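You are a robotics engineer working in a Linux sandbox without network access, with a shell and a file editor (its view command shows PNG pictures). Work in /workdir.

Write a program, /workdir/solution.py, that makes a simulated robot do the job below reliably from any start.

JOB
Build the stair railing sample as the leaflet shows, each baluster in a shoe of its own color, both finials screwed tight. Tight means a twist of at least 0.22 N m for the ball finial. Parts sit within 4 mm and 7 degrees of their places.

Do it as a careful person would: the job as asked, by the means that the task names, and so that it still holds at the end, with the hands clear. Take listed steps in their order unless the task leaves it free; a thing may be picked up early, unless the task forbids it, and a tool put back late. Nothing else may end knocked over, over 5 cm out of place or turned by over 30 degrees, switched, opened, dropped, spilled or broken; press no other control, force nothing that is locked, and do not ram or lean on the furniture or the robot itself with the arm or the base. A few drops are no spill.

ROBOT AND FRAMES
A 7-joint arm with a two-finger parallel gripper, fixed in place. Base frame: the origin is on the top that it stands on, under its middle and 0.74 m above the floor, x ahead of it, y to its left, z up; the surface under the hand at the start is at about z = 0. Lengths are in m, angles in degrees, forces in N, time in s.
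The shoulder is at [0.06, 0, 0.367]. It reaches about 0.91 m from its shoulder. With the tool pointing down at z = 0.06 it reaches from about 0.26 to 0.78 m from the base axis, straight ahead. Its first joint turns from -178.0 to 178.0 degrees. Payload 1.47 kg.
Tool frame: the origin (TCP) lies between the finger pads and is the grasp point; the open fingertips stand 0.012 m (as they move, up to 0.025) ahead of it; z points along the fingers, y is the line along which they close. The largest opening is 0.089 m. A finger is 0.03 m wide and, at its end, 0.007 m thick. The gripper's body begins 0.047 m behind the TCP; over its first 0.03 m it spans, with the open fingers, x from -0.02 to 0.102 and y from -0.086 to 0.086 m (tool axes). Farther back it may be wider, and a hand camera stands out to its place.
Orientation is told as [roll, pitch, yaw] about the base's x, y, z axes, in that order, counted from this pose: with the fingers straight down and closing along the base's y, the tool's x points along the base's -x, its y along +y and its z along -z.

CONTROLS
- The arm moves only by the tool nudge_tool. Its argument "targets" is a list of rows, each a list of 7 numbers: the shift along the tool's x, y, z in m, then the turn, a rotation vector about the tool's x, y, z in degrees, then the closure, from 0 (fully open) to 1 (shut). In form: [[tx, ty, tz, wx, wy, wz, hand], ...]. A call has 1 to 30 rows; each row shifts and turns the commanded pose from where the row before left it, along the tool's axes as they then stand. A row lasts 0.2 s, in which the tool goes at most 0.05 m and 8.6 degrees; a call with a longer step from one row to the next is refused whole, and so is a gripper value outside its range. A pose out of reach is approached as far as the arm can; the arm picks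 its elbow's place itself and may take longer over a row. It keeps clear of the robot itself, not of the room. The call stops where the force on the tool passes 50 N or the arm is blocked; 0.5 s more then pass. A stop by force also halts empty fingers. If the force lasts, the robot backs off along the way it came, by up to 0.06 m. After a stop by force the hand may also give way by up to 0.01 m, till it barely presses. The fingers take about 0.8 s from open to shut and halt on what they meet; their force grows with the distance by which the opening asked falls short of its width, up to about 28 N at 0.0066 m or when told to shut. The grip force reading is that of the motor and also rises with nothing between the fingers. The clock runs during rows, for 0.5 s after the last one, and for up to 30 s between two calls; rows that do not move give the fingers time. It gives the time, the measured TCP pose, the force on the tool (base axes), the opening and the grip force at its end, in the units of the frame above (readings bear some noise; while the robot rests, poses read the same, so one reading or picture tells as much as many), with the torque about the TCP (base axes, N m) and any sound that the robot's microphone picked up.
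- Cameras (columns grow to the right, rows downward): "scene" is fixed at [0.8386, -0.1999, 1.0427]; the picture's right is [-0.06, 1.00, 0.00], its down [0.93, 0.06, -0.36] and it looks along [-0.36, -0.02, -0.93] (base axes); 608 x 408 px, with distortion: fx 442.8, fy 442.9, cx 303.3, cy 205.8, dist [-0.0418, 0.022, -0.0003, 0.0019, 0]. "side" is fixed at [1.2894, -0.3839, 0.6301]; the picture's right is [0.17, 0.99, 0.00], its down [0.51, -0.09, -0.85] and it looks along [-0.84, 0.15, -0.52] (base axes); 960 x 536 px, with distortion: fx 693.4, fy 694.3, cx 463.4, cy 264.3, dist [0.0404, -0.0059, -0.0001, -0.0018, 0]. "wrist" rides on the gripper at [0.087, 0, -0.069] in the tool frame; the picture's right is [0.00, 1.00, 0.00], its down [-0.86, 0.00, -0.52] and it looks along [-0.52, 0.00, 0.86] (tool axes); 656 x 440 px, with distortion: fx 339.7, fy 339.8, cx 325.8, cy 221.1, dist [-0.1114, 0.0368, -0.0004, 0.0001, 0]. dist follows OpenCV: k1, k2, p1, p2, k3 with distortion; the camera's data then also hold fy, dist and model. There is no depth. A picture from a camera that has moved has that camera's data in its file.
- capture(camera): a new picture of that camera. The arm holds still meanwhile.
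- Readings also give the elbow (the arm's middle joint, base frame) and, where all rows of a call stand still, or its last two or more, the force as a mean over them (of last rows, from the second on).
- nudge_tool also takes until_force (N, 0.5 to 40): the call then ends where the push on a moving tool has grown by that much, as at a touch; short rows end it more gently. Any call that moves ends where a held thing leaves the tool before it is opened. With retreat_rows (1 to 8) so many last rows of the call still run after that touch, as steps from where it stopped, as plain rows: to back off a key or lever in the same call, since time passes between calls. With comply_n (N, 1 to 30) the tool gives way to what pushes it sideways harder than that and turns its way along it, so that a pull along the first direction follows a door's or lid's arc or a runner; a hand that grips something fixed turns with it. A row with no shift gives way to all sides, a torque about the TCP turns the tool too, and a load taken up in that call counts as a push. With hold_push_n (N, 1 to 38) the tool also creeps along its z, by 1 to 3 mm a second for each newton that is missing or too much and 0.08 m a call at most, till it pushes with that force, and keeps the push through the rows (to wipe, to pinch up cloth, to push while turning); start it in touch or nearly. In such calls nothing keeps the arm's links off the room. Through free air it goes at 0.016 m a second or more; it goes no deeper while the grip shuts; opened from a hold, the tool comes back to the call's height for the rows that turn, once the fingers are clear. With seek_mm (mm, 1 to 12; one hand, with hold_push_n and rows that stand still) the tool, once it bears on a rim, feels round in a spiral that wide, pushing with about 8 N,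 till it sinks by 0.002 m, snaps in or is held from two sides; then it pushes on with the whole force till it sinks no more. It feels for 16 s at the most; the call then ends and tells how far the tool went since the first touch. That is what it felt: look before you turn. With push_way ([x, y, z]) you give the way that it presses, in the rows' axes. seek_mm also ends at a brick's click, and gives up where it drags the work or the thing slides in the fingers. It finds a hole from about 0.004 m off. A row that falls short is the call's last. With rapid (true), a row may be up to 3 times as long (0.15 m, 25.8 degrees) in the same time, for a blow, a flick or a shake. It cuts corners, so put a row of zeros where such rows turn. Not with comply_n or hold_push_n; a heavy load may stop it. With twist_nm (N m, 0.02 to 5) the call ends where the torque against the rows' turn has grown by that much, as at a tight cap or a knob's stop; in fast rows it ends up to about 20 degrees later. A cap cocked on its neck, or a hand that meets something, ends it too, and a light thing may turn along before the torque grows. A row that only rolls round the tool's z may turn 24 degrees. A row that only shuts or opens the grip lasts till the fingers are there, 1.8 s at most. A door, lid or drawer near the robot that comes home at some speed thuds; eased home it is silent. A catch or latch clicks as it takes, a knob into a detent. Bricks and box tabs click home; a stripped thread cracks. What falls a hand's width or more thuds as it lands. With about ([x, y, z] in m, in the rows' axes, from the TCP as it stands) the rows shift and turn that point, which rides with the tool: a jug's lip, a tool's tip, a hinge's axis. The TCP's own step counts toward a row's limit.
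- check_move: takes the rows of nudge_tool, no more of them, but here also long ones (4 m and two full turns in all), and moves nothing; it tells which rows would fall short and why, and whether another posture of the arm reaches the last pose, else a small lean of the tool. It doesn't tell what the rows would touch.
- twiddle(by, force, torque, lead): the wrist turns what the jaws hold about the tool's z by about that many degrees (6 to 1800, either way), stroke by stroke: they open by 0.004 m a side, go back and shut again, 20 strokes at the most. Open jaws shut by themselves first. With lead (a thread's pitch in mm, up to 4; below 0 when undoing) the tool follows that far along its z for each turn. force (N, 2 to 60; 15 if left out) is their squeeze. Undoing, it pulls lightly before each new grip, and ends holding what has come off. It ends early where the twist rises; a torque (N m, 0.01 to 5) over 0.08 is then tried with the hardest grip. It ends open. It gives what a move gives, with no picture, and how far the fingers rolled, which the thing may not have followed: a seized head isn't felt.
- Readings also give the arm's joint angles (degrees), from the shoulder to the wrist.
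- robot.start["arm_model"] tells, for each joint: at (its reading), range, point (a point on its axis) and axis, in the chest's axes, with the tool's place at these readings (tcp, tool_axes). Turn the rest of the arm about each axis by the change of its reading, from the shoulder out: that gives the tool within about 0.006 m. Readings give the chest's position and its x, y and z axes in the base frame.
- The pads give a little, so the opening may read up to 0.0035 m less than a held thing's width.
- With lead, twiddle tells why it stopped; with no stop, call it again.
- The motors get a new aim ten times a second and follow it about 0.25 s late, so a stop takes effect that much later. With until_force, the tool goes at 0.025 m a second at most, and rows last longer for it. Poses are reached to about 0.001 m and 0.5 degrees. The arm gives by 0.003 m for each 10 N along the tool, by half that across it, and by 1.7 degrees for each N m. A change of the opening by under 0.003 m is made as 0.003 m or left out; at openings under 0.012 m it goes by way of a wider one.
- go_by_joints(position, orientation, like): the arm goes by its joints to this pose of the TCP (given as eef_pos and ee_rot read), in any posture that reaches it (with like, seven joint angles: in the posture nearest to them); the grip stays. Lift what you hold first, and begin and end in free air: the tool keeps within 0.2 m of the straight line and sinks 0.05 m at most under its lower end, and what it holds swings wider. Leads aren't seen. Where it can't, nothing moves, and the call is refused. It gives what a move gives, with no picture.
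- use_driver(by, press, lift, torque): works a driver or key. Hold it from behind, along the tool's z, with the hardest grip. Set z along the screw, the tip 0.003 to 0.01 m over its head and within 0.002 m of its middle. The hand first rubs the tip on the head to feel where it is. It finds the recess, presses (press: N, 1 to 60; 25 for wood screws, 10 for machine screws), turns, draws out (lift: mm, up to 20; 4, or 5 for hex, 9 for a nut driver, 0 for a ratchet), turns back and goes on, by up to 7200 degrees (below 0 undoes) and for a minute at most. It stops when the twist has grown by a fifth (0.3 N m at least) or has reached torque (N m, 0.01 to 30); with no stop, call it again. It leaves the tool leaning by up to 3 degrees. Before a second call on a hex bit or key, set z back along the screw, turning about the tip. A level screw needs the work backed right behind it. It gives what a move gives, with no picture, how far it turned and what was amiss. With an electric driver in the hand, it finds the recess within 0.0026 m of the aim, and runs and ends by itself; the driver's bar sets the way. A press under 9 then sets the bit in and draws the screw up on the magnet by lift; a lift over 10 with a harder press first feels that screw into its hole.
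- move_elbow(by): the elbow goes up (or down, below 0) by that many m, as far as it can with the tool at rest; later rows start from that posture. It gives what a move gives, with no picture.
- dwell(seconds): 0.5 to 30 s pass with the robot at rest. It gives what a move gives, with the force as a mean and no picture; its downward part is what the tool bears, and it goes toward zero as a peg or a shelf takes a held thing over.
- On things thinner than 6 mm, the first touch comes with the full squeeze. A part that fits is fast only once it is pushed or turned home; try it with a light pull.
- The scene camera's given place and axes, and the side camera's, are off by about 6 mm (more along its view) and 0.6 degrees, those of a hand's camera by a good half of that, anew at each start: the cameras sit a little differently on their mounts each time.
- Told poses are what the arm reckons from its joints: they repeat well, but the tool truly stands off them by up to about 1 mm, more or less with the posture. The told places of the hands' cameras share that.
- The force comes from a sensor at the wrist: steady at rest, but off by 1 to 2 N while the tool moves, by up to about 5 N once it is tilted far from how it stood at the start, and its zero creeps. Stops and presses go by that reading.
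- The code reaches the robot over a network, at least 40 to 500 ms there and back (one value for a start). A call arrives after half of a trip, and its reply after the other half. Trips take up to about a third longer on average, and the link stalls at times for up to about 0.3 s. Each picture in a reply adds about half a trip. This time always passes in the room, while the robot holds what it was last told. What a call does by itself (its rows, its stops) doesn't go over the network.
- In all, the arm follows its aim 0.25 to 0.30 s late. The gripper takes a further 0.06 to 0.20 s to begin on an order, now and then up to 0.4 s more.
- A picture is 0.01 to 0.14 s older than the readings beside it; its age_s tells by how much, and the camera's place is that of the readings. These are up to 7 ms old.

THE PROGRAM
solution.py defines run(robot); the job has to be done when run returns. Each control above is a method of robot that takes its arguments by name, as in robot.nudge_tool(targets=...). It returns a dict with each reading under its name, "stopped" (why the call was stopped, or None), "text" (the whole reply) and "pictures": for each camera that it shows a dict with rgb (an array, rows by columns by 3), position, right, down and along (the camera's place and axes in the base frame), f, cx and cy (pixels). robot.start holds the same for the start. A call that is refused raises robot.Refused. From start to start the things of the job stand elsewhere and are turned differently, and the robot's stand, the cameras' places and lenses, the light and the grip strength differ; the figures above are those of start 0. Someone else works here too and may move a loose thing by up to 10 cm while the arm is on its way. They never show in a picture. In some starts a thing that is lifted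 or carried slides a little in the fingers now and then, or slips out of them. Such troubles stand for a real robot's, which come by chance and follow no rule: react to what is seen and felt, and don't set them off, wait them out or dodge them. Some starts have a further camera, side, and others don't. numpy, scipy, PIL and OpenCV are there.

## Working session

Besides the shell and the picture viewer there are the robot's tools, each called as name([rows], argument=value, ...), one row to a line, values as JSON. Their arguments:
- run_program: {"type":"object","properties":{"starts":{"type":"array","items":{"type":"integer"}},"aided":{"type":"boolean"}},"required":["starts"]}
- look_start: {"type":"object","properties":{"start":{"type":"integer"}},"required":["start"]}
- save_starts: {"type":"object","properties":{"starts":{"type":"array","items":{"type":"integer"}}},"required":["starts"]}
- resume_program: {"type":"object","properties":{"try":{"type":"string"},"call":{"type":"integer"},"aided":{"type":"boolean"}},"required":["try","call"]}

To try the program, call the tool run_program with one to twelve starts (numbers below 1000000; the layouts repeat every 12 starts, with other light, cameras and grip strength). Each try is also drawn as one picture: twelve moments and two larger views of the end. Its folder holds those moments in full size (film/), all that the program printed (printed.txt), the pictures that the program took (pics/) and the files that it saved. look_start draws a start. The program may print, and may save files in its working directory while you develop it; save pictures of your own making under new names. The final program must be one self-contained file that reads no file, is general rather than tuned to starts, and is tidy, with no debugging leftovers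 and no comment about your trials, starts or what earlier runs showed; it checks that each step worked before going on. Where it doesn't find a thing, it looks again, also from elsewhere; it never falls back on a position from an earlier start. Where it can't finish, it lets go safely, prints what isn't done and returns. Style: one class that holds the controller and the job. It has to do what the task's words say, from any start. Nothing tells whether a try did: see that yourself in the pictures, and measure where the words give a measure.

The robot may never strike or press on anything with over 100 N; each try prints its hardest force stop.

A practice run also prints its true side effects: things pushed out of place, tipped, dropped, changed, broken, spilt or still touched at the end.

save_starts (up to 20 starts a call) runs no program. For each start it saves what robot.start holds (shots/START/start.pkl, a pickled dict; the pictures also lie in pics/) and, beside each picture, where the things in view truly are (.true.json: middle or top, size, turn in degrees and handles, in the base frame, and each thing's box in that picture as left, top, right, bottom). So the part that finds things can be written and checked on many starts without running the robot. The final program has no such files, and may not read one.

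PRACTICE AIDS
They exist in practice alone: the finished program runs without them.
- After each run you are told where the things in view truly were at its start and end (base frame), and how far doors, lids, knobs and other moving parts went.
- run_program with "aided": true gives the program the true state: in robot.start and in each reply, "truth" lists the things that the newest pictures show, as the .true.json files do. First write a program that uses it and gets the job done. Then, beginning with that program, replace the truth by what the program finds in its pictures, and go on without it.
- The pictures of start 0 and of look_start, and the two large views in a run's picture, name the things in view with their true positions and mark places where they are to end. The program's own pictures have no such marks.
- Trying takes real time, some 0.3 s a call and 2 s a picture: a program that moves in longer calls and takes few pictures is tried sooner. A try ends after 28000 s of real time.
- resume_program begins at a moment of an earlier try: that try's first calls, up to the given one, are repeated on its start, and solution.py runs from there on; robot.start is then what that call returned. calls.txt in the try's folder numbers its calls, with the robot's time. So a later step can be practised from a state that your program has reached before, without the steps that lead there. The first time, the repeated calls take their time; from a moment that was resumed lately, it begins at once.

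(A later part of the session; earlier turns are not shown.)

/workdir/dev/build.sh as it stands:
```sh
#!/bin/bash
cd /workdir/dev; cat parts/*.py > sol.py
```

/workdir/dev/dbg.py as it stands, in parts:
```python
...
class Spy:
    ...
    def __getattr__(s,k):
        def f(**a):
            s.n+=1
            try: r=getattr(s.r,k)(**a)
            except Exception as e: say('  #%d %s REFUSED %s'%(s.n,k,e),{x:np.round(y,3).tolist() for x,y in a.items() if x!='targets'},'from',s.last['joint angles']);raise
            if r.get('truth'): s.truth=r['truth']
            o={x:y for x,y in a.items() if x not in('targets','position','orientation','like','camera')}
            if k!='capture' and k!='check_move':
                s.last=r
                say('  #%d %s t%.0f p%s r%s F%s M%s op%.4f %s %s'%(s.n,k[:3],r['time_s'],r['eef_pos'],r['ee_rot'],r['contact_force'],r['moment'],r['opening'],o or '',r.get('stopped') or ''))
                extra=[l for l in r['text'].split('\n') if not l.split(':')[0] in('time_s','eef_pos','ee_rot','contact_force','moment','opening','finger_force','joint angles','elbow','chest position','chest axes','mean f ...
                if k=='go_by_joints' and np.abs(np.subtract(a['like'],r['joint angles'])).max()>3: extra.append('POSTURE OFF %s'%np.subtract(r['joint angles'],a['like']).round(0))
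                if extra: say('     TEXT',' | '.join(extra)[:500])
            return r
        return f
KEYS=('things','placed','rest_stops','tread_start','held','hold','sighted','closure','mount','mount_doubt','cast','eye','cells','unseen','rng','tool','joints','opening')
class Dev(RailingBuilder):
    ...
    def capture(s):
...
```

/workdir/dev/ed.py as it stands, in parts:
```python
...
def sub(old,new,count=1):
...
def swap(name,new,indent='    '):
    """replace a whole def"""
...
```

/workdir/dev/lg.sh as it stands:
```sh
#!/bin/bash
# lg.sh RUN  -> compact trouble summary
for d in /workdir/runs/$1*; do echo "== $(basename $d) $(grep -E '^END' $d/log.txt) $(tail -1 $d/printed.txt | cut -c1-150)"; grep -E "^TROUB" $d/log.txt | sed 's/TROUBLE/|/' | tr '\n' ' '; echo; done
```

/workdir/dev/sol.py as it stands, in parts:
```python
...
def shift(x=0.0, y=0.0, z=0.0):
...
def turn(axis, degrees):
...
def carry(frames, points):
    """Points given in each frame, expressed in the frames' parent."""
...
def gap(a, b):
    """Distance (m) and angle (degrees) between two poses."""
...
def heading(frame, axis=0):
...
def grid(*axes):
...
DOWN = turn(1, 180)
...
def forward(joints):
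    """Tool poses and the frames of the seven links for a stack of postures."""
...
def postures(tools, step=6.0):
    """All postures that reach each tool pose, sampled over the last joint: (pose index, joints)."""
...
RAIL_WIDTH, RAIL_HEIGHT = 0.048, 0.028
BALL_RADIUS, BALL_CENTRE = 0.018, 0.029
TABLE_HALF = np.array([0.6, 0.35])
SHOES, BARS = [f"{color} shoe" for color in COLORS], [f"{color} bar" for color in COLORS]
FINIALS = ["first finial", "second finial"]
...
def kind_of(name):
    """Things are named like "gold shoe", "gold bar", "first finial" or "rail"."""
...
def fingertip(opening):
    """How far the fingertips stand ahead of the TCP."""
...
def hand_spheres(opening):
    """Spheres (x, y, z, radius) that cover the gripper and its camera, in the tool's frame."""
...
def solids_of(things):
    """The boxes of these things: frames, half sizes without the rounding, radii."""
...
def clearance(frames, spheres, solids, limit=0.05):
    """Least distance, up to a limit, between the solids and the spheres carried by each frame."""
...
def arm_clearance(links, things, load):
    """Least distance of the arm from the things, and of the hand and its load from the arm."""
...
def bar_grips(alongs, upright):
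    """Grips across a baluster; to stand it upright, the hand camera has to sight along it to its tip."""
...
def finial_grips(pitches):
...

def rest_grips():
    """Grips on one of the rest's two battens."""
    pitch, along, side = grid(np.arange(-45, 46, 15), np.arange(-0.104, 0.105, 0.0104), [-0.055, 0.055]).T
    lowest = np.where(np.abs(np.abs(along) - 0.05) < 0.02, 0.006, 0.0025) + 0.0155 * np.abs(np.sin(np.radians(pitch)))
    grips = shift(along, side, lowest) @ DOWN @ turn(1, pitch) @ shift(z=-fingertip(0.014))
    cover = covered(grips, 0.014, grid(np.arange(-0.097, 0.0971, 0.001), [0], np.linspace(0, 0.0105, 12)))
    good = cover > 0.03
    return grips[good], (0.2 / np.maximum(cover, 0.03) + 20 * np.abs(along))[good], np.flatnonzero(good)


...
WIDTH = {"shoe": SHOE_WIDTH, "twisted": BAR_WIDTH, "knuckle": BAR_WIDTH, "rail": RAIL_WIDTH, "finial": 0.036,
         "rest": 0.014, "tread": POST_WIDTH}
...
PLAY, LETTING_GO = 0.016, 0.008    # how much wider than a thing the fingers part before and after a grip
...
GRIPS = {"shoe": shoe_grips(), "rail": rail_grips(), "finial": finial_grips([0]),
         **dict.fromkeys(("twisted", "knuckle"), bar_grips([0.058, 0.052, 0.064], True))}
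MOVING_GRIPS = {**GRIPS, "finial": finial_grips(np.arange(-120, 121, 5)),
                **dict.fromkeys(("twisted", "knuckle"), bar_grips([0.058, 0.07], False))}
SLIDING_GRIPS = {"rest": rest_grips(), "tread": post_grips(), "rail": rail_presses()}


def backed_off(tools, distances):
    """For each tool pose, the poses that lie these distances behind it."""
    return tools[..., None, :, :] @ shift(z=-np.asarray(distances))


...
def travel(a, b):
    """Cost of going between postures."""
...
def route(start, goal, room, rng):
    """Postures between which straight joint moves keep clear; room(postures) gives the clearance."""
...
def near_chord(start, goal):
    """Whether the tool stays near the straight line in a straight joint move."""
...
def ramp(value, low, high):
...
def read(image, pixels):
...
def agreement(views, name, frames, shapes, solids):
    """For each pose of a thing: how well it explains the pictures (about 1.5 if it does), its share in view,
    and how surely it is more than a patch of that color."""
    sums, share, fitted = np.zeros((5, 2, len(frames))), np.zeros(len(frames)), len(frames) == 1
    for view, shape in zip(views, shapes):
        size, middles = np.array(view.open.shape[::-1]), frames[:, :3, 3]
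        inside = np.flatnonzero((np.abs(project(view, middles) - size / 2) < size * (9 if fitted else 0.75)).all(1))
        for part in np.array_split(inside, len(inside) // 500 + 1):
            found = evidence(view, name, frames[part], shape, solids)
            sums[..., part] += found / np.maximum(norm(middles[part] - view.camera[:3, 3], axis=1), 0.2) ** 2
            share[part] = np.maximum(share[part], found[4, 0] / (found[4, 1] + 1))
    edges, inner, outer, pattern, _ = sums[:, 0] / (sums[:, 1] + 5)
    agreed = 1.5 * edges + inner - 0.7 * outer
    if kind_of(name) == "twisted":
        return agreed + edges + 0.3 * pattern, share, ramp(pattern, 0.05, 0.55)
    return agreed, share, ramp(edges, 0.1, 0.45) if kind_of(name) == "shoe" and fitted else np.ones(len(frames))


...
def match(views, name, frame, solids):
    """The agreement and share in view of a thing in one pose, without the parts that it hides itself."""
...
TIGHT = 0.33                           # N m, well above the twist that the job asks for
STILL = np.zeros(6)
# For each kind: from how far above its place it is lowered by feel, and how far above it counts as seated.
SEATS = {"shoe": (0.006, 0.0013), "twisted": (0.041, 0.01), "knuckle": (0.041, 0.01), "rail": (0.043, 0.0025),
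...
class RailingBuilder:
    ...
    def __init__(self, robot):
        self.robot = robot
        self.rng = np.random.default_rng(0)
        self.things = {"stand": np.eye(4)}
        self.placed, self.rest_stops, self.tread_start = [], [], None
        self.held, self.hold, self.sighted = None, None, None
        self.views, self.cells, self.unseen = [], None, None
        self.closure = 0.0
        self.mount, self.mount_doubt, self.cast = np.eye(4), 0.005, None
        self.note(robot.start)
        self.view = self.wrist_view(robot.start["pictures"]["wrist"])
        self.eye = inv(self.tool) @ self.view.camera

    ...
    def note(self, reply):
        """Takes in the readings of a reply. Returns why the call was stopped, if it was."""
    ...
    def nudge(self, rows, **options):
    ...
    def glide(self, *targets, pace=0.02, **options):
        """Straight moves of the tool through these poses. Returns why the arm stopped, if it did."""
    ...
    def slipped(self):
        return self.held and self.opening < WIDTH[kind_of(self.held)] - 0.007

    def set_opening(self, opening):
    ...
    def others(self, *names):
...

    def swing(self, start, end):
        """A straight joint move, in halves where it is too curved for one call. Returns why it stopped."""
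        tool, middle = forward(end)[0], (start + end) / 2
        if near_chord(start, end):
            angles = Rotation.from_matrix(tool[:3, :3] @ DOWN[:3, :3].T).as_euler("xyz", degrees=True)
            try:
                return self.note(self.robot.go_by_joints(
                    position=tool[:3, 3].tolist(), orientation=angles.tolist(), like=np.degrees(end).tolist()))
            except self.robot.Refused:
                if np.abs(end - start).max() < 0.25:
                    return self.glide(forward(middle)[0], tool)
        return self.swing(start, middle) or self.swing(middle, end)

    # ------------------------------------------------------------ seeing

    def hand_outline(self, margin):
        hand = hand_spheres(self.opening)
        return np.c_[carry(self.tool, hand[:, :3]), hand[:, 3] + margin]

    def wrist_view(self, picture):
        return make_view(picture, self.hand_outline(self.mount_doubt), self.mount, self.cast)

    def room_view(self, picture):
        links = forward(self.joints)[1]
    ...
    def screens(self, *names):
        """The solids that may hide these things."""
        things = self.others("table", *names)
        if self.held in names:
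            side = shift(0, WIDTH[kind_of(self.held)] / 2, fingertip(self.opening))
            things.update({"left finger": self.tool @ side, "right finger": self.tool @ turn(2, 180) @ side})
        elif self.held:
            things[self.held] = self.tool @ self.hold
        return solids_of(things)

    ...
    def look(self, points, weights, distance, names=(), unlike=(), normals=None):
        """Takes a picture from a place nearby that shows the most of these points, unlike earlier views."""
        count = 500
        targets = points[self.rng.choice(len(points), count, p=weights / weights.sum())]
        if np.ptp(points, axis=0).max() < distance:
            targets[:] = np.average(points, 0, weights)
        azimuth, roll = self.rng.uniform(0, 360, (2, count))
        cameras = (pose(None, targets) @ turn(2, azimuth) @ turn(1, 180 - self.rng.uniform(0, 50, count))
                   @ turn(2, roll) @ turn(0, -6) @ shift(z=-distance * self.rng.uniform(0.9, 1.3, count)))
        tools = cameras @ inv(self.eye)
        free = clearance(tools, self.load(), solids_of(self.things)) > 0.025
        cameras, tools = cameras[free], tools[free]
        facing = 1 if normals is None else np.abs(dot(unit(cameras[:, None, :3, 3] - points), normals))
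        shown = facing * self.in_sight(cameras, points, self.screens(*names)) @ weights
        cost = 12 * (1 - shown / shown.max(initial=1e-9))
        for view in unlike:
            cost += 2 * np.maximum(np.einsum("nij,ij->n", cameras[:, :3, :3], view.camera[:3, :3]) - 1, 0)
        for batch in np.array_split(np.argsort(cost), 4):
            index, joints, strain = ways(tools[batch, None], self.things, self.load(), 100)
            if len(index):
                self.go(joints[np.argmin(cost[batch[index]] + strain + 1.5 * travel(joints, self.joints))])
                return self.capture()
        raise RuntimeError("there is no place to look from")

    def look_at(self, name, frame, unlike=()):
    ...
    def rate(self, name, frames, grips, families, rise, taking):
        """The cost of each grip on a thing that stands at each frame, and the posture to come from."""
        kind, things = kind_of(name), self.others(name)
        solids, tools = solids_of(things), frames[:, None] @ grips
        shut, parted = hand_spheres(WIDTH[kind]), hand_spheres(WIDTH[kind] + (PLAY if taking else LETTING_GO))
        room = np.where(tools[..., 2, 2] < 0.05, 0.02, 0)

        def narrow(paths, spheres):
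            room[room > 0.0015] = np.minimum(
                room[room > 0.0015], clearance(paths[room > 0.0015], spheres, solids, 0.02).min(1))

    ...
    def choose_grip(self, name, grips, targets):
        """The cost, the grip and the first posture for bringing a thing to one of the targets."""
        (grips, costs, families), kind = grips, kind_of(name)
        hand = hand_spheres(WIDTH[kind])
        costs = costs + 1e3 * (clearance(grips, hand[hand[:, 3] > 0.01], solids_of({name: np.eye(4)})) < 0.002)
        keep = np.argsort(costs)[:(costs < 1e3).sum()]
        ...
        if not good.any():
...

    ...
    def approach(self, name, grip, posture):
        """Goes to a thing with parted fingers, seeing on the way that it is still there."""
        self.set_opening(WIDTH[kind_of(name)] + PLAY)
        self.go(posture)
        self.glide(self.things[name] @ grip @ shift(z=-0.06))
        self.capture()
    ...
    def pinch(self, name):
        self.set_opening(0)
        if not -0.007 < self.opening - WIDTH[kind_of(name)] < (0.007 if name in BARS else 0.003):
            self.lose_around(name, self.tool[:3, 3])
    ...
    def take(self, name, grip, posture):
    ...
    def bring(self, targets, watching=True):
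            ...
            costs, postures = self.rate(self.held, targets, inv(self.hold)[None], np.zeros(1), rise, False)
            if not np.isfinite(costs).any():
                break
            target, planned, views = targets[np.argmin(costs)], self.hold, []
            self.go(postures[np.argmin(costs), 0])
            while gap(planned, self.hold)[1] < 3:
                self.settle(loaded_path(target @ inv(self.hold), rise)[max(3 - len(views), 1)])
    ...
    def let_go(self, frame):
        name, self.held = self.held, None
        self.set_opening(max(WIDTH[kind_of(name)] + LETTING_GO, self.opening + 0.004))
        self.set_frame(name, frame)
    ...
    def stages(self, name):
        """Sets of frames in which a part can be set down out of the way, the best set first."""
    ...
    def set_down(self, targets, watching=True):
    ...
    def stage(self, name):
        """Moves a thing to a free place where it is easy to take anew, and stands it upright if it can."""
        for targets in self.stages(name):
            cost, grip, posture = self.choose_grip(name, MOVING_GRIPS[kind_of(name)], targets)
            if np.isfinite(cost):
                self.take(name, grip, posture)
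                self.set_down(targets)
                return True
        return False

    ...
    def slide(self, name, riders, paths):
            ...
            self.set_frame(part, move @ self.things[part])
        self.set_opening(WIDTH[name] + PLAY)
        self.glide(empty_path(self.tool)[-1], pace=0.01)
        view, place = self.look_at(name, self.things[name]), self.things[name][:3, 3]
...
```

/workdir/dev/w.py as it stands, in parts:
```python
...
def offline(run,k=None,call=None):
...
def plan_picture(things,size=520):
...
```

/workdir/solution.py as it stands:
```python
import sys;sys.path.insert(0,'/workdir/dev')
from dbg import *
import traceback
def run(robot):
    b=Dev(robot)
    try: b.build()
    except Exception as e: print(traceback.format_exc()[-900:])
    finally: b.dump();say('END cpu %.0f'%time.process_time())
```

```bash
cd /workdir/runs; grep -E "^  #4(6[89]|7[0-5]) " 023_start23/log.txt | cut -c1-150; grep -h -B3 "left the tool;" 022*/log.txt | grep "^  #" | cut -c1-130;  grep -E "^  #62[0-6] " 023_start6/log.txt | cut -c1-250; cd ../dev; python - <<'EOF'
from w import *
b,L=offline('023_start23',call=424)
cv2.imwrite('/workdir/out/a.png',plan_picture(b.things)[...,::-1]);print(b.things['tread'][:2,3],heading(b.things['tread']),carry(inv(b.things['table']),np.array([[.492,.349,0]])))
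EOF
```

```text
  #468 nud t643 p[0.4273, 0.3769, 0.0313] r[-0.1, -0.3, -75.0] F[0.4, 0.7, -0.2] M[-0.12, 0.06, 0.01] op0.0521 {'until_force': 6} 
  #469 nud t644 p[0.4274, 0.3768, 0.0314] r[-0.1, -0.3, -75.0] F[0.2, 0.7, -0.2] M[-0.12, 0.03, 0.01] op0.0521  
  #470 nud t646 p[0.4273, 0.3768, 0.0315] r[-0.1, -0.3, -75.0] F[0.3, 0.6, -0.1] M[-0.11, 0.06, 0.02] op0.0340  
  #472 nud t649 p[0.427, 0.3766, 0.1062] r[-0.1, -0.3, -75.0] F[-0.1, 0.7, -0.9] M[-0.11, -0.02, 0.01] op0.0340  
  #474 go_ t652 p[0.492, 0.3493, 0.1757] r[2.0, -0.6, -83.0] F[13.5, 6.2, 4.4] M[-0.71, 1.33, -0.11] op0.0000  the held thing left the tool; the comma
  #475 nud t653 p[0.4856, 0.3494, 0.1732] r[1.0, -0.5, -82.4] F[0.2, 0.6, -0.1] M[-0.09, 0.03, 0.01] op0.0000  
  #63 nud t188 p[0.2518, 0.1425, 0.0889] r[-0.3, -15.9, -169.7] F[-0.2, -0.3, -0.5] M[0.04, 0.0, -0.01] op0.0000  stopped in row 7
  #48 nud t126 p[0.3535, -0.0473, 0.0856] r[0.0, -16.0, 155.5] F[-0.3, -0.6, 0.4] M[0.08, -0.06, -0.01] op0.0000  stopped in row 7
  #70 nud t160 p[0.3648, -0.0362, 0.1067] r[-0.1, -7.6, -127.4] F[-0.2, -0.2, 0.3] M[0.04, -0.04, 0.02] op0.0000  stopped in row 1
  #49 nud t123 p[-0.0103, 0.2684, 0.0834] r[-0.4, -16.2, -65.0] F[-0.2, 0.3, -0.4] M[-0.05, -0.05, 0.01] op0.0000  stopped in row 
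  #145 nud t258 p[0.372, 0.4104, 0.0933] r[0.5, 0.0, -121.4] F[-0.1, 0.8, -0.5] M[-0.13, 0.0, 0.01] op0.0000  stopped in row 8: th
  #620 go_ t2056 p[-0.2129, 0.0203, 0.3596] r[-0.1, -4.5, -27.6] F[-0.5, 0.7, 0.2] M[-0.09, -0.07, 0.01] op0.0204  
  #621 go_ t2057 p[-0.2133, 0.0199, 0.3102] r[-0.1, -4.5, -27.6] F[-0.6, 0.5, 0.0] M[-0.05, -0.06, 0.03] op0.0204  
  #622 nud t2058 p[-0.2134, 0.0199, 0.3098] r[-0.1, -4.5, -27.6] F[-0.4, 0.4, 0.1] M[-0.04, -0.04, 0.02] op0.0204  
  #624 go_ t2091 p[-0.2225, 0.0059, 0.498] r[1.6, -1.6, -26.5] F[-0.6, 0.6, 0.5] M[-0.09, -0.08, 0.0] op0.0204  
  #625 go_ t2094 p[0.0409, -0.0796, 0.8751] r[-31.5, 79.1, -66.7] F[-2.7, -2.3, 4.1] M[-0.28, -0.55, -0.5] op0.0204  
  #626 go_ t2099 p[0.1955, -0.3778, 0.8505] r[101.5, 47.6, 105.0] F[-2.9, -2.3, 6.3] M[0.06, -0.86, -0.27] op0.0204  
[0.436 0.206] -174.81738880816903 [[-0.071 -0.208  0.   ]]
```

```bash
cd /workdir/runs; sed -n 472,476p 023_start23/calls.txt | cut -c1-100; python - <<'EOF'
import re,numpy as np,glob
R=[]
for d in ('023_start23','023_start21'):
    T={}
    for l in open(d+'/calls.txt'):
        m=re.findall(r'[\d.]+',l)
        if len(m)>1: T[int(float(m[0]))]=float(m[1]) 
    prev=None
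    for l in open(d+'/log.txt'):
        m=re.match(r'  #(\d+) (\w+) t\d+ p\[(.*?)\] r\[(.*?)\]',l)
        if m:
            n=int(m[1]);p=np.array(eval(m[3]))
            if prev and m[2]=='go_' and prev[2]=='go_' and prev[0]==n-1 and n in T: R.append((np.linalg.norm(p-prev[1]),T[n]-T[n-1]))
            prev=n,p,m[2]
R=np.array(sorted(R))
for lo,hi in((0,.02),(.02,.04),(.04,.08),(.08,.15),(.15,.25),(.25,.6)):
    k=(R[:,0]>lo)&(R[:,0]<hi);print(lo,hi,np.sort(R[k,1])[:6].round(2))
EOF
```

```text
472 654.5 s nudge_tool
473 656.2 s go_by_joints
474 657.0 s nudge_tool
475 657.0 s capture
476 661.3 s go_by_joints
0 0.02 [0.5 0.9 1.3 1.5 2.1]
0.02 0.04 [0.2 0.2 1.7 1.9 1.9 2. ]
0.04 0.08 [0.  0.2 0.2 0.3 0.3 0.8]
0.08 0.15 [0.  0.  0.  0.1 0.1 0.2]
0.15 0.25 [0.  0.  0.  0.  0.1 0.4]
0.25 0.6 [0.  0.  0.1 0.5 0.8 0.8]
```

```bash
cd /workdir/runs; grep -B16 -A6 "TROUBLE there is no clear" 023_start13/log.txt | grep -v "pic\|TEXT" | cut -c1-150; grep -B3 "TROUBLE there is no place" 023_start13/log.txt | tail -4 | cut -c1-150;  grep -A12 "slide tread" 023_start10/log.txt | grep -E "25\}|slide" | cut -c1-150; grep -m3 "guess tread" 023_start10/log.txt
```

```text
* guess leaflet 1.45 [ 488.2 -668.5   -0. ]
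TROUBLE there is no clear way #0
  #1 nud t21 p[0.4068, 0.0357, 0.3461] r[-0.1, -0.1, 0.0] F[-0.1, 0.0, 0.0] M[0.0, -0.01, 0.0] op0.0888  
* guess leaflet 1.45 [ 488.2 -668.5   -0. ]
  #2 go_ t24 p[0.4225, 0.1136, 0.286] r[-51.6, 12.9, 24.2] F[-0.8, 1.0, -0.5] M[-0.15, -0.11, 0.07] op0.0888  
  #3 go_ t26 p[0.5134, -0.041, 0.3148] r[-5.1, 25.1, 24.0] F[-0.4, 0.6, 0.1] M[-0.07, -0.06, 0.05] op0.0888  
TROUBLE there is no place to look from #1329
  #1330 nud t3715 p[0.5548, -0.3152, 0.3183] r[-0.3, 25.5, 167.4] F[-0.4, 0.6, 0.3] M[-0.02, -0.07, -0.01] op0.0205  
* guess silver bar 0.47 [ 855.1 -585.9   18. ]
TROUBLE there is no place to look from #1330
* slide tread [  22.2  -36.6    0.     0.     0.  -418.9] 3.59
* guess tread 0.72 [ 152.6 -224.7   -0. ]
* guess tread 1.03 [  88.7 -178.4    0. ]
* guess tread 1.58 [ 125.  -194.5    0. ]
```

```bash
cd /workdir/dev && cat > /tmp/e1.py <<'EOF'
from ed import *
sub('''if kind_of(name) == "shoe" and fitted else np.ones(len(frames))''','''if fitted and name in SHOES + FINIALS else np.ones(len(frames))''')
swap('go','''
    def way_to(self, goal):
        """The stops of a clear way to a posture, which keeps what is held over the table where it can."""
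        load, solids, table = self.load(), solids_of(self.things), inv(self.things["table"])

        def room(joints, over_table):
            tools, links = forward(joints)
            heights = tools[:, 2, :3] @ load[:, :3].T + tools[:, 2, 3:]
            least = np.min([clearance(tools, load, solids), arm_clearance(links, self.things, load),
                            0.45 * (heights - load[:, 3]).min(1), HEADROOM - heights.max(1)], 0)
            inside = (TABLE_HALF - np.abs((table @ tools)[:, :2, 3])).min(1)
            return np.minimum(least, 0.4 * inside) if over_table else least

        for over_table in (True, False) if self.held else (False,):
            stops = route(self.joints, goal, lambda joints: room(joints, over_table), self.rng)
            if stops:
                return stops
        return None

    def go(self, goal):
        """Goes to a posture, planning anew where the arm leaves the way. Tells whether it got there."""
        for _ in range(4):
            stops = self.way_to(goal)
            if not stops:
                break
            kept = all(self.swing(start, end) for start, end in zip([self.joints] + stops, stops))
            if kept or np.less(gap(self.tool, forward(goal)[0]), [0.01, 3]).all():
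                self.nudge([STILL])
                return True
        return False
''')
swap('swing','''
    def swing(self, start, end):
        """A straight joint move, in halves where it is too curved for one call. Tells whether the arm kept to it.

        A part is carried slowly, since one that slipped out would roll on at the speed of the hand.
        """
        tools, span = forward(np.linspace(start, end, 5)[1:])[0], np.abs(end - start).max()
        angles = Rotation.from_matrix(tools[-1, :3, :3] @ DOWN[:3, :3].T).as_euler("xyz", degrees=True)
        if near_chord(start, end) and (span < 0.6 or not self.held):
            stopped = self.glide(*tools, pace=0.016) if self.held in FINIALS + SHOES else None
            try:
                if not stopped and np.abs(self.joints - end).max() > 0.01:
                    stopped = self.note(self.robot.go_by_joints(
                        position=tools[-1, :3, 3].tolist(), orientation=angles.tolist(), like=np.degrees(end).tolist()))
            except self.robot.Refused:
                if span > 0.25 and self.held not in FINIALS + SHOES:
                    return self.swing(start, (start + end) / 2) and self.swing((start + end) / 2, end)
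                stopped = self.glide(tools[-1])
            if self.slipped() or stopped and "robot's body" not in stopped:
                raise RuntimeError("the arm was stopped on its way")
            return not stopped and np.abs(self.joints - end).max() < 0.5
        return self.swing(start, (start + end) / 2) and self.swing((start + end) / 2, end)
''')
sub('''STILL = np.zeros(6)
''','''HEADROOM = 0.85                        # m, the hand stays below the room's cameras
STILL = np.zeros(6)
''')
sub('''            if len(index):
                self.go(joints[np.argmin(cost[batch[index]] + strain + 1.5 * travel(joints, self.joints))])
                return self.capture()
        raise RuntimeError("there is no place to look from")
''','''            total = cost[batch[index]] + strain + 1.5 * travel(joints, self.joints)
            if len(index) and self.go(joints[np.argmin(total)]):
                break
        return self.capture()
''')
sub('''        self.set_opening(WIDTH[kind_of(name)] + PLAY)
        self.go(posture)
''','''        self.width = width_of(name, grip)
        self.set_opening(self.width + PLAY)
        if not self.go(posture):
            raise RuntimeError(f"there is no clear way to the {name}")
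''')
sub('''            if not np.isfinite(costs).any():
                break
            target, planned, views = targets[np.argmin(costs)], self.hold, []
            self.go(postures[np.argmin(costs), 0])
''','''            if not np.isfinite(costs).any() or not self.go(postures[np.argmin(costs), 0]):
                break
            target, planned, views = targets[np.argmin(costs)], self.hold, []
''')
# widths
sub("self.opening < WIDTH[kind_of(self.held)] - 0.007","self.opening < self.width - 0.007")
sub("WIDTH[kind_of(self.held)] / 2","self.width / 2")
sub("self.opening - WIDTH[kind_of(name)] <","self.opening - self.width <")
sub("max(WIDTH[kind_of(name)] + LETTING_GO","max(self.width + LETTING_GO")
sub("        self.set_opening(WIDTH[name] + PLAY)\n","        self.set_opening(self.width + PLAY)\n")
sub("        self.closure = 0.0\n","        self.closure, self.width = 0.0, 0.0\n")
sub('''        kind, things = kind_of(name), self.others(name)
''','''        kind, things, width = kind_of(name), self.others(name), width_of(name, grips[0])
''')
sub("hand_spheres(WIDTH[kind]), hand_spheres(WIDTH[kind] + (PLAY","hand_spheres(width), hand_spheres(width + (PLAY")
sub("        hand = hand_spheres(WIDTH[kind])\n","        hand = hand_spheres(width_of(name, grips[0]))\n")
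sub('''def rest_grips():''','''def finial_end_grips():
    """Grips on a lying finial's foot and crown, for where there is no room at its sides."""
    depth, flip = grid(np.arange(0.006, 0.0141, 0.002), [-90, 90]).T
    grips = shift(z=FINIAL_HEIGHT / 2) @ turn(0, flip) @ shift(z=depth - fingertip(FINIAL_HEIGHT))
    return grips, 150 * (0.023 - depth), flip


def rest_grips():''')
sub("BALL_RADIUS, BALL_CENTRE = 0.018, 0.029","BALL_RADIUS, BALL_CENTRE, FINIAL_HEIGHT = 0.018, 0.029, 0.047")
sub('''MOVING_GRIPS = {**GRIPS, "finial": finial_grips(np.arange(-120, 121, 5)),
                **dict.fromkeys(("twisted", "knuckle"), bar_grips([0.058, 0.07], False))}
''','''MOVING_GRIPS = {"shoe": [GRIPS["shoe"]], "rail": [GRIPS["rail"]],
                "finial": [finial_grips(np.arange(-120, 121, 5)), finial_end_grips()],
                **dict.fromkeys(("twisted", "knuckle"), [bar_grips([0.058, 0.07], False)])}
''')
sub('''def backed_off(tools, distances):''','''def width_of(name, grip):
    return FINIAL_HEIGHT if name in FINIALS and abs(grip[2, 1]) > 0.7 else WIDTH[kind_of(name)]


def backed_off(tools, distances):''')
sub('''        for targets in self.stages(name):
            cost, grip, posture = self.choose_grip(name, MOVING_GRIPS[kind_of(name)], targets)
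            if np.isfinite(cost):
                self.take(name, grip, posture)
                self.set_down(targets)
                return True
''','''        for grips in MOVING_GRIPS[kind_of(name)]:
            for targets in self.stages(name):
                cost, grip, posture = self.choose_grip(name, grips, targets)
                if np.isfinite(cost):
                    self.take(name, grip, posture)
                    self.set_down(targets)
                    return True
''')
EOF
PYTHONPATH=. python /tmp/e1.py && sh build.sh && sed -i "s/'closure','mount','mount_doubt','cast','eye','cells'/'closure','width','mount','mount_doubt','cast','eye','cells'/" dbg.py && cat > k13.py <<'EOF'
from w import *
b,L=offline('023_start10',call=690);n='second finial';print(b.things[n][:3,2:].T)
for grips in MOVING_GRIPS['finial']:
    for t in b.stages(n):
        c,g,q=b.choose_grip(n,grips,t);print(c,None if g is None else (b.things[n]@g)[:3,1:].T)
EOF
OMP_NUM_THREADS=1 python k13.py
```

```text
[[-0.014  0.999  0.035]
 [ 0.183  0.038  0.017]]
inf None
inf None
grip second finial inf -90.0 1.95 inf
inf [[ 0.014 -0.999 -0.035]
 [ 0.001 -0.035  0.999]
 [ 0.183  0.062  0.005]]
grip second finial 9.81 90.0 2.55 4.517
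9.809513170808387 [[-0.014  0.999  0.035]
 [-0.5    0.023 -0.865]
 [ 0.191  0.061  0.033]]
```

```bash
cd /workdir/dev && python - <<'EOF'
from ed import *
sub("if self.held in FINIALS + SHOES else None","if self.held else None")
sub("if span > 0.25 and self.held not in FINIALS + SHOES:","if span > 0.25 and not self.held:")
EOF
sh build.sh; cat b1.py | head -30
```

```text
from w import *
import sol,sys,glob,types,time
def dataset():
    out=[]
    for run in ['009_start%d'%s for s in (1,3,4,5,6,8,9,10,11)]+['020_start0','021_start5','021_start7']:
        L=getlog(run);s=int(run.split('start')[1]);W=world_from_truth(layout(s),1)
        V=[make_view(l['p'],handblock(l['tool'],l['opening'],.004)) for l in L[:10]]
        T,M=fit(V,'tread',W['tread'],W['tread'],ON_TOP*.2,solids_of({k:v for k,v in W.items() if k not in('tread','table')}),[.004]*3+[.008]*3,(10,7,5,3,2,1.5,1.5))
        out.append((run,W,M,np.median([v.cast for v in V],0)))
    pickle.dump(out,open('bench.pkl','wb'))
def bench(name,extra=None):
    res=[]
    for run,W,M,cast in pickle.load(open('bench.pkl','rb')):
        L=getlog(run);b=RailingBuilder.__new__(RailingBuilder);b.things=dict(W);b.held=None;G=b.things.pop(name)
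        sp=b.spots(SEARCH[kind_of(name)][0],.02,name);sp=sp[norm(sp[:,:2]-G[:2,3],axis=1)>(.13 if 'bar' in name else .2 if name in('rest','rail') else .04)];S=b.screens(name)
        for k,l in enumerate(L[:10]):
            v=make_view(l['p'],handblock(l['tool'],l['opening'],.003),M,cast)
            F=fit([v],name,G,middle_of(name,G),ON_TOP*.4,S)[0];a,sh=match([v],name,F,S)
            f,FF=detect([v],name,sp,S,RESTING[kind_of(name)][:1])
            res.append((run,k,a,sh,f,F,FF))
    t=np.sort([r[2] for r in res if r[3]>.8]);f=np.sort([r[4] for r in res])[::-1]
    print(name,'true',len(t),t[:8].round(2),'median %.2f'%np.median(t),'| false',f[:10].round(2),[(r[0][-3:],r[1]) for r in sorted(res,key=lambda r:-r[4])[:4]],flush=True)
    pickle.dump(res,open('/tmp/b_%s.pkl'%name.replace(' ','_'),'wb'))
if __name__=='__main__':
    if sys.argv[1]=='make': dataset()
    else:
        for n in sys.argv[1:]: bench(n)
```

```bash
cd /workdir/dev && sed -i 's/a,sh=match(\[v\],name,F,S)/a,sh,di=match([v],name,F,S);a*=di/' b1.py; export OMP_NUM_THREADS=1; (python b1.py "black bar" "left finial" "black shoe" > /tmp/a.txt 2>&1 &); python b1.py "silver bar" "silver shoe"; sleep 60; cat /tmp/a.txt
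```

```text
silver bar true 25 [1.34 1.4  1.54 1.54 1.54 1.62 1.79 1.85] median 2.03 | false [0.52 0.46 0.4  0.38 0.33 0.31 0.28 0.27 0.27 0.26] [('rt6', 7), ('rt4', 3), ('rt3', 6), ('rt1', 4)]
silver shoe true 49 [0.48 0.87 0.94 0.95 0.95 0.96 0.98 0.98] median 1.15 | false [0.72 0.5  0.48 0.44 0.43 0.41 0.39 0.39 0.38 0.36] [('rt6', 9), ('rt0', 4), ('rt3', 0), ('rt7', 8)]
black bar true 26 [1.23 1.41 1.43 1.43 1.43 1.44 1.47 1.47] median 1.84 | false [0.98 0.69 0.68 0.59 0.56 0.5  0.47 0.42 0.36 0.35] [('rt5', 0), ('t11', 9), ('rt8', 0), ('rt9', 1)]
left finial true 37 [1.3  1.4  1.45 1.46 1.5  1.56 1.57 1.57] median 1.62 | false [1.68 1.65 1.58 1.4  1.29 1.28 1.22 1.2  1.13 1.12] [('t10', 4), ('rt6', 1), ('rt5', 2), ('t11', 4)]
```

```bash
cd /workdir/dev && pkill -f b1.py; python - <<'EOF'
from ed import *
sub('''    return agreed, share, ramp(edges, 0.1, 0.45) if fitted and name in SHOES + FINIALS else np.ones(len(frames))''','''    small = kind_of(name) in ("shoe", "finial")
    return agreed, share, ramp(edges, 0.1, 0.45) if fitted and small else np.ones(len(frames))''')
EOF
sh build.sh; python - <<'EOF'
s=open('/workdir/solution.py').read()
s=s.replace("    b=Dev(robot)\n","    sol.print=lambda t:None if t.startswith('Trouble') else print(t[:60])\n    b=Dev(robot)\n")
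open('/workdir/solution.py','w').write(s)
s=open('/workdir/dev/dbg.py').read()
s=s.replace("'mean force',","'mean force','stops so far',").replace("max()>3: extra","max()>8: extra")
open('/workdir/dev/dbg.py','w').write(s)
EOF
```

```text
(no output)
```

run_program(starts=[10,6,13,21,23], aided=true)

```text
start 10: the program ran to its end; ended at 3692 s after 1040 calls; force stops 0; side effects: finial on the floor; picture: runs/024_start10/film.png
truly, at the start (base frame, m): black baluster shoe middle [0.296, -0.251, 0.01], turned -6.0 degrees; black twisted baluster middle [-0.139, -0.448, 0.018], turned 12.0 degrees; gold baluster shoe middle [0.375, -0.049, 0.01], turned -101.0 degrees; gold knuckle baluster middle [-0.19, -0.459, 0.018], turned 12.0 degrees; silver baluster shoe middle [0.288, 0.078, 0.01], turned -78.0 degrees; silver twisted baluster middle [-0.241, -0.47, 0.018], turned 12.0 degrees; copper baluster shoe middle [0.379, -0.14, 0.01], turned -27.0 degrees; copper knuckle baluster middle [-0.089, -0.437, 0.018], turned 12.0 degrees; oak handrail middle [0.163, -0.291, 0.014], turned 51.0 degrees; ball finial middle [0.182, 0.061, 0.018], turned -90.0 degrees; ball finial middle [0.367, 0.055, 0.018], turned -147.0 degrees; stair tread middle [0.082, -0.181, 0.098], turned 49.0 degrees
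truly, at the end (base frame, m): black baluster shoe middle [0.055, -0.241, 0.037], turned -147.0 degrees; black twisted baluster middle [0.054, -0.24, 0.088], turned -147.0 degrees; gold baluster shoe middle [0.102, -0.21, 0.037], turned -147.0 degrees; gold knuckle baluster middle [0.101, -0.21, 0.088], turned -148.0 degrees; silver baluster shoe middle [0.149, -0.18, 0.037], turned -147.0 degrees; silver twisted baluster middle [0.149, -0.18, 0.088], turned -147.0 degrees; copper baluster shoe middle [0.196, -0.149, 0.037], turned 122.0 degrees; copper knuckle baluster middle [0.196, -0.149, 0.088], turned -147.0 degrees; oak handrail middle [0.125, -0.195, 0.17], turned 33.0 degrees; ball finial middle [1.696, -0.45, -0.723], turned 79.0 degrees; ball finial middle [0.367, 0.055, 0.018], turned -147.0 degrees; stair tread middle [0.125, -0.195, 0.098], turned 33.0 degrees
Not done: the first finial is not built in; the second finia

start 6: the program ran to its end; ended at 1958 s after 848 calls; force stops 0; side effects: none; picture: runs/024_start6/film.png
truly, at the start (base frame, m): black baluster shoe middle [0.173, 0.105, 0.01], turned 140.0 degrees; black twisted baluster middle [0.632, -0.387, 0.018], turned 134.0 degrees; gold baluster shoe middle [0.434, 0.1, 0.01], turned 33.0 degrees; gold knuckle baluster middle [0.669, -0.425, 0.018], turned 134.0 degrees; silver baluster shoe middle [0.462, -0.017, 0.01], turned 3.0 degrees; silver twisted baluster middle [0.705, -0.462, 0.018], turned 134.0 degrees; copper baluster shoe middle [0.523, 0.026, 0.01], turned 62.0 degrees; copper knuckle baluster middle [0.596, -0.35, 0.018], turned 134.0 degrees; oak handrail middle [0.401, -0.243, 0.014], turned -40.0 degrees; ball finial middle [0.313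, 0.043, 0.018], turned -146.0 degrees; ball finial middle [0.4, 0.156, 0.018], turned -143.0 degrees; stair tread middle [0.442, -0.153, 0.098], turned 139.0 degrees
truly, at the end (base frame, m): black baluster shoe middle [0.506, -0.208, 0.037], turned 50.0 degrees; black twisted baluster middle [0.506, -0.207, 0.088], turned -40.0 degrees; gold baluster shoe middle [0.463, -0.172, 0.037], turned -131.0 degrees; gold knuckle baluster middle [0.463, -0.172, 0.088], turned -41.0 degrees; silver baluster shoe middle [0.421, -0.135, 0.037], turned -41.0 degrees; silver twisted baluster middle [0.421, -0.135, 0.088], turned -41.0 degrees; copper baluster shoe middle [0.378, -0.099, 0.037], turned 139.0 degrees; copper knuckle baluster middle [0.378, -0.099, 0.088], turned -41.0 degrees; oak handrail middle [0.442, -0.153, 0.17], turned -41.0 degrees; ball finial middle [0.334, -0.061, 0.208], turned -129.0 degrees; ball finial middle [0.55, -0.246, 0.208], turned 7.0 degrees; stair tread middle [0.442, -0.153, 0.098], turned 139.0 degrees
The railing is built.

start 13: the program ran to its end; ended at 1513 s after 744 calls; force stops 0; side effects: none; picture: runs/024_start13/film.png
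truly, at the start (base frame, m): black baluster shoe middle [0.529, -0.011, 0.01], turned -3.0 degrees; black twisted baluster middle [0.627, -0.449, 0.018], turned 151.0 degrees; gold baluster shoe middle [0.504, 0.044, 0.01], turned 110.0 degrees; gold knuckle baluster middle [0.672, -0.474, 0.018], turned 151.0 degrees; silver baluster shoe middle [0.198, 0.044, 0.01], turned 21.0 degrees; silver twisted baluster middle [0.718, -0.499, 0.018], turned 151.0 degrees; copper baluster shoe middle [0.649, -0.094, 0.01], turned -56.0 degrees; copper knuckle baluster middle [0.581, -0.424, 0.018], turned 151.0 degrees; oak handrail middle [0.544, -0.138, 0.014], turned 128.0 degrees; ball finial middle [0.379, 0.129, 0.018], turned 135.0 degrees; ball finial middle [0.295, -0.311, 0.018], turned -61.0 degrees; stair tread middle [0.453, -0.217, 0.098], turned 133.0 degrees
truly, at the end (base frame, m): black baluster shoe middle [0.511, -0.279, 0.037], turned -47.0 degrees; black twisted baluster middle [0.51, -0.279, 0.088], turned -47.0 degrees; gold baluster shoe middle [0.473, -0.237, 0.037], turned 43.0 degrees; gold knuckle baluster middle [0.473, -0.237, 0.088], turned 133.0 degrees; silver baluster shoe middle [0.434, -0.196, 0.037], turned -137.0 degrees; silver twisted baluster middle [0.434, -0.196, 0.088], turned -47.0 degrees; copper baluster shoe middle [0.396, -0.155, 0.037], turned 133.0 degrees; copper knuckle baluster middle [0.396, -0.155, 0.088], turned -47.0 degrees; oak handrail middle [0.454, -0.217, 0.17], turned 133.0 degrees; ball finial middle [0.357, -0.112, 0.208], turned 44.0 degrees; ball finial middle [0.55, -0.321, 0.208], turned 93.0 degrees; stair tread middle [0.453, -0.217, 0.098], turned 133.0 degrees
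The railing is built.

start 21: the program ran to its end; ended at 1798 s after 931 calls; force stops 0; side effects: none; picture: runs/024_start21/film.png
truly, at the start (base frame, m): black baluster shoe middle [0.345, -0.042, 0.01], turned 66.0 degrees; black twisted baluster middle [0.14, -0.666, 0.018], turned 92.0 degrees; gold baluster shoe middle [0.238, -0.116, 0.01], turned 42.0 degrees; gold knuckle baluster middle [0.141, -0.717, 0.018], turned 92.0 degrees; silver baluster shoe middle [0.327, -0.226, 0.01], turned 173.0 degrees; silver twisted baluster middle [0.143, -0.769, 0.018], turned 92.0 degrees; copper baluster shoe middle [0.387, -0.167, 0.01], turned -80.0 degrees; copper knuckle baluster middle [0.139, -0.614, 0.018], turned 92.0 degrees; oak handrail middle [0.401, -0.498, 0.014], turned -100.0 degrees; ball finial middle [0.041, -0.326, 0.018], turned 45.0 degrees; ball finial middle [0.18, 0.09, 0.018], turned 88.0 degrees; stair tread middle [0.19, -0.341, 0.098], turned 94.0 degrees
truly, at the end (base frame, m): black baluster shoe middle [0.196, -0.425, 0.037], turned -86.0 degrees; black twisted baluster middle [0.196, -0.425, 0.088], turned 94.0 degrees; gold baluster shoe middle [0.192, -0.369, 0.037], turned 4.0 degrees; gold knuckle baluster middle [0.192, -0.369, 0.088], turned 94.0 degrees; silver baluster shoe middle [0.188, -0.313, 0.037], turned 94.0 degrees; silver twisted baluster middle [0.188, -0.313, 0.088], turned 94.0 degrees; copper baluster shoe middle [0.184, -0.257, 0.037], turned -86.0 degrees; copper knuckle baluster middle [0.184, -0.257, 0.088], turned 94.0 degrees; oak handrail middle [0.19, -0.341, 0.17], turned -86.0 degrees; ball finial middle [0.2, -0.483, 0.208], turned 2.0 degrees; ball finial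 middle [0.18, -0.199, 0.208], turned -52.0 degrees; stair tread middle [0.19, -0.341, 0.098], turned 94.0 degrees; railing leaflet middle [-0.086, -0.663, 0.133], turned 95.0 degrees
The railing is built.

start 23: the program ran to its end; ended at 296 s after 190 calls; force stops 0; side effects: none; picture: runs/024_start23/film.png
truly, at the start (base frame, m): black baluster shoe middle [-0.006, 0.261, 0.01], turned 25.0 degrees; black twisted baluster middle [0.744, 0.272, 0.018], turned 150.0 degrees; gold baluster shoe middle [0.207, 0.129, 0.01], turned 117.0 degrees; gold knuckle baluster middle [0.789, 0.246, 0.018], turned 150.0 degrees; silver baluster shoe middle [0.373, 0.411, 0.01], turned 59.0 degrees; silver twisted baluster middle [0.834, 0.221, 0.018], turned 150.0 degrees; copper baluster shoe middle [0.182, 0.297, 0.01], turned -117.0 degrees; copper knuckle baluster middle [0.699, 0.298, 0.018], turned 150.0 degrees; oak handrail middle [0.386, 0.349, 0.014], turned -175.0 degrees; ball finial middle [0.089, 0.373, 0.018], turned 151.0 degrees; ball finial middle [0.197, 0.229, 0.018], turned -105.0 degrees
truly, at the end (base frame, m): black baluster shoe middle [0.52, 0.212, 0.037], turned 96.0 degrees; black twisted baluster middle [0.744, 0.272, 0.018], turned 150.0 degrees; gold baluster shoe middle [0.471, 0.03, 0.01], turned 3.0 degrees; gold knuckle baluster middle [0.789, 0.246, 0.018], turned 150.0 degrees; silver baluster shoe middle [0.373, 0.411, 0.01], turned 59.0 degrees; silver twisted baluster middle [0.834, 0.221, 0.018], turned 150.0 degrees; copper baluster shoe middle [0.182, 0.297, 0.01], turned -117.0 degrees; copper knuckle baluster middle [0.699, 0.298, 0.018], turned 150.0 degrees; oak handrail middle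 [0.386, 0.349, 0.014], turned -175.0 degrees; ball finial middle [0.089, 0.373, 0.018], turned 151.0 degrees; ball finial middle [0.197, 0.229, 0.018], turned -105.0 degrees; stair tread middle [0.436, 0.205, 0.098], turned -175.0 degrees; railing leaflet middle [0.686, -0.076, 0.133], turned -177.0 degrees; baluster rest middle [0.766, 0.259, 0.006], turned 150.0 degrees
Not done: the gold shoe is not built in; the silver shoe is
```

```bash
cd /workdir/dev && bash lg.sh 024 | cut -c1-600
```

```text
== 024_start10 END cpu 2148 Not done: the first finial is not built in; the second finia
| the arm was stopped on its way #114 | the arm was stopped on its way #657 | the first finial is not to be found #703 | the first finial is not to be found #743 | the first finial is not to be found #775 | the first finial is not to be found #813 | the first finial is not to be found #851 | the first finial is not to be found #908 | the first finial is not to be found #945 | the first finial is not to be found #995 | the first finial is not to be found #1039 
== 024_start13 END cpu 156 The railing is built.

== 024_start21 END cpu 157 The railing is built.
| the black shoe cannot be put there as it is held #50 | the black shoe cannot be put there as it is held #51 | the arm was stopped on its way #53 | the black shoe cannot be put there as it is held #78 | the arm was stopped on its way #94 | the arm was stopped while lifting the copper shoe #330 
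== 024_start23 END cpu 91 Not done: the gold shoe is not built in; the silver shoe is 
| the arm was stopped on its way #96 | there is no grip on the gold shoe #106 | there is no grip on the gold shoe #120 | there is no grip on the gold shoe #129 | there is no grip on the gold shoe #140 | there is no grip on the gold shoe #147 | there is no grip on the gold shoe #161 | there is no grip on the gold shoe #168 | there is no grip on the gold shoe #181 | there is no grip on the gold shoe #189 
== 024_start6 END cpu 130 The railing is built.
```

```bash
cd /workdir/runs; f(){ awk -v a="  #$2 " -v b="  #$3 " 'index($0,a)==1{p=1} p{print} index($0,b)==1{exit}' $1/log.txt | grep -v "^  pic" | sed -E 's/ M\[[^]]*\]//; s/the commanded pose is now the measured one//; s/, /,/g' | cut -c1-${4:-135}; }; f 024_start10 644 658; echo; f 024_start23 92 97; grep -A22 "TROUBLE the arm" 024_start23/log.txt | grep -E "^\*|OFF"; echo;  f 024_start21 44 54
```

```text
  #644 nud t1073 p[0.5104,0.0554,0.0905] r[0.0,-17.9,-120.0] F[0.2,-0.4,-0.2] op0.0524  
* seen first finial 1.66 0.98 [ -1.5  -0.9  -0.4   7.9 -13.6  -0.5]
  #646 nud t1074 p[0.5079,0.0449,0.0573] r[0.0,-18.3,-120.8] F[0.0,-0.6,0.0] op0.0524  
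  #647 nud t1076 p[0.5078,0.0449,0.0572] r[0.0,-18.3,-120.8] F[0.0,-0.5,0.0] op0.0524  
  #648 nud t1077 p[0.5067,0.0454,0.0573] r[-0.2,-17.8,-120.7] F[0.1,-0.3,-0.2] op0.0524  
  #649 nud t1079 p[0.5038,0.0373,0.0334] r[-0.1,-17.8,-121.3] F[-0.1,-0.3,-0.2] op0.0524 {'until_force': 6} 
  #650 nud t1080 p[0.5039,0.0375,0.0336] r[-0.1,-17.7,-121.2] F[-0.1,-0.3,-0.2] op0.0524  
  #651 nud t1082 p[0.504,0.0376,0.0335] r[0.0,-18.1,-121.2] F[-0.2,-0.7,-0.3] op0.0352  
  TRUEHOLD first finial [-0.5 -0.5 -0. ] tilt 87 est 88 yaw 158.00 est 148
* gripped [ 0.2 -0.7  0.1 -1.6  1.7 -4.9] [-0.7 -0.2 -0.3  0.4 27.   1. ]
  #653 nud t1086 p[0.5134,0.0538,0.1055] r[0.0,-18.1,-121.2] F[-0.1,-0.5,-0.6] op0.0352  
  TRUEHOLD first finial [-0.1  0.1  0.9] tilt 87 est 88 yaw 158.00 est 148
* hold 0.18 [ 0.1 -0.  -0.1  0.4  1.3  0.9]
  #655 nud t1093 p[0.3393,-0.1772,0.1159] r[15.6,-56.3,-165.2] F[0.1,-0.6,-0.8] op0.0352  
  #656 go_ t1094 p[0.3394,-0.1767,0.1172] r[15.5,-56.3,-165.1] F[-0.1,-0.7,-0.7] op0.0352  
  #657 nud t1097 p[0.3195,-0.2068,0.112] r[39.9,-48.3,163.5] F[-0.4,-0.8,-0.6] op0.0000  stopped in row 9: the held thing left the tool
     TEXT heard: thud | stopped in row 9: the held thing left the tool; 
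TROUBLE the arm was stopped on its way #657
  #658 nud t1098 p[0.3196,-0.2068,0.112] r[39.9,-48.3,163.6] F[-0.3,-0.7,-0.5] op0.0000  

  #92 nud t168 p[0.2076,0.1302,0.0341] r[0.3,-16.0,117.2] F[-0.4,0.5,0.5] op0.0300  
  TRUEHOLD gold shoe [ 1.   0.1 -0.3] tilt 0 est 0 yaw 117.00 est -153
* gripped [-0.1  0.5  0.   6.1 -0.   3. ] [-0.2 -0.1  0.2  0.7  9.6  0.6]
  #94 nud t171 p[0.2153,0.1153,0.1065] r[0.3,-16.0,117.2] F[0.2,0.0,-0.8] op0.0300  
  TRUEHOLD gold shoe [ 1.  -0.1 -0.9] tilt 0 est 0 yaw 117.00 est -153
* hold 0.47 [ 0.2 -0.1 -0.3  1.8  2.7 -0.1]
  #96 nud t177 p[0.3858,0.0577,0.2361] r[-25.6,-9.6,100.8] F[-0.1,0.8,-0.4] op0.0000  stopped in row 17: the held thing left the tool; 
     TEXT heard: thud | stopped in row 17: the held thing left the tool; 
TROUBLE the arm was stopped on its way #96
  #97 nud t178 p[0.3858,0.0577,0.236] r[-25.6,-9.6,100.9] F[0.0,0.8,-0.5] op0.0000  
* guess gold shoe 1.68 [470.  31.  20.]
* close gold shoe 1.81 [469.9  30.5  20. ]
* guess gold shoe 1.80 [470.5  31.3  20. ]

  #44 nud t119 p[0.358,-0.0493,0.0566] r[0.1,-8.1,155.4] F[-0.2,0.0,0.5] op0.0460  
  #45 nud t121 p[0.3558,-0.048,0.0328] r[-0.4,-8.0,155.4] F[-0.3,-0.3,0.5] op0.0460 {'until_force': 6} 
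  #46 nud t122 p[0.3558,-0.0479,0.033] r[-0.4,-8.0,155.4] F[-0.2,-0.2,0.5] op0.0460  
  #47 nud t124 p[0.3558,-0.0479,0.033] r[-0.4,-7.9,155.4] F[0.0,-0.2,0.8] op0.0299  
  TRUEHOLD black shoe [-0.1 -0.7  0. ] tilt 0 est 0 yaw 66.00 est 65
* gripped [-0.4 -0.1  0.5 -7.1 -1.7 -0.9] [-20.8  -0.5  -0.3  -1.  537.    0.1]
  #49 nud t127 p[0.3635,-0.0513,0.1075] r[-0.4,-8.0,155.4] F[-0.4,-0.3,0.2] op0.0299  
  TRUEHOLD black shoe [ 7.2 -0.7 -0.3] tilt 0 est 31 yaw 65.00 est 65
* hold 0.17 [-0.1  0.  -0.1 -0.8  2.4  0.7]
TROUBLE the black shoe cannot be put there as it is held #50
  #51 nud t129 p[0.3635,-0.0513,0.1074] r[-0.4,-7.9,155.4] F[-0.2,-0.3,0.1] op0.0299  
INSTALL black shoe call 51 cpu 71
TROUBLE the black shoe cannot be put there as it is held #51
  #52 nud t131 p[0.3635,-0.0513,0.1074] r[-0.4,-7.9,155.4] F[-0.3,0.0,0.1] op0.0299  
  #53 nud t134 p[0.371,-0.0484,0.1797] r[-0.4,-7.6,156.5] F[0.1,-0.2,0.3] op0.0000  stopped in row 5: the held thing left the tool; 
     TEXT heard: thud | stopped in row 5: the held thing left the tool; 
TROUBLE the arm was stopped on its way #53
  #54 nud t136 p[0.3712,-0.0482,0.1796] r[-0.4,-7.7,156.5] F[0.0,-0.1,0.5] op0.0000  
```

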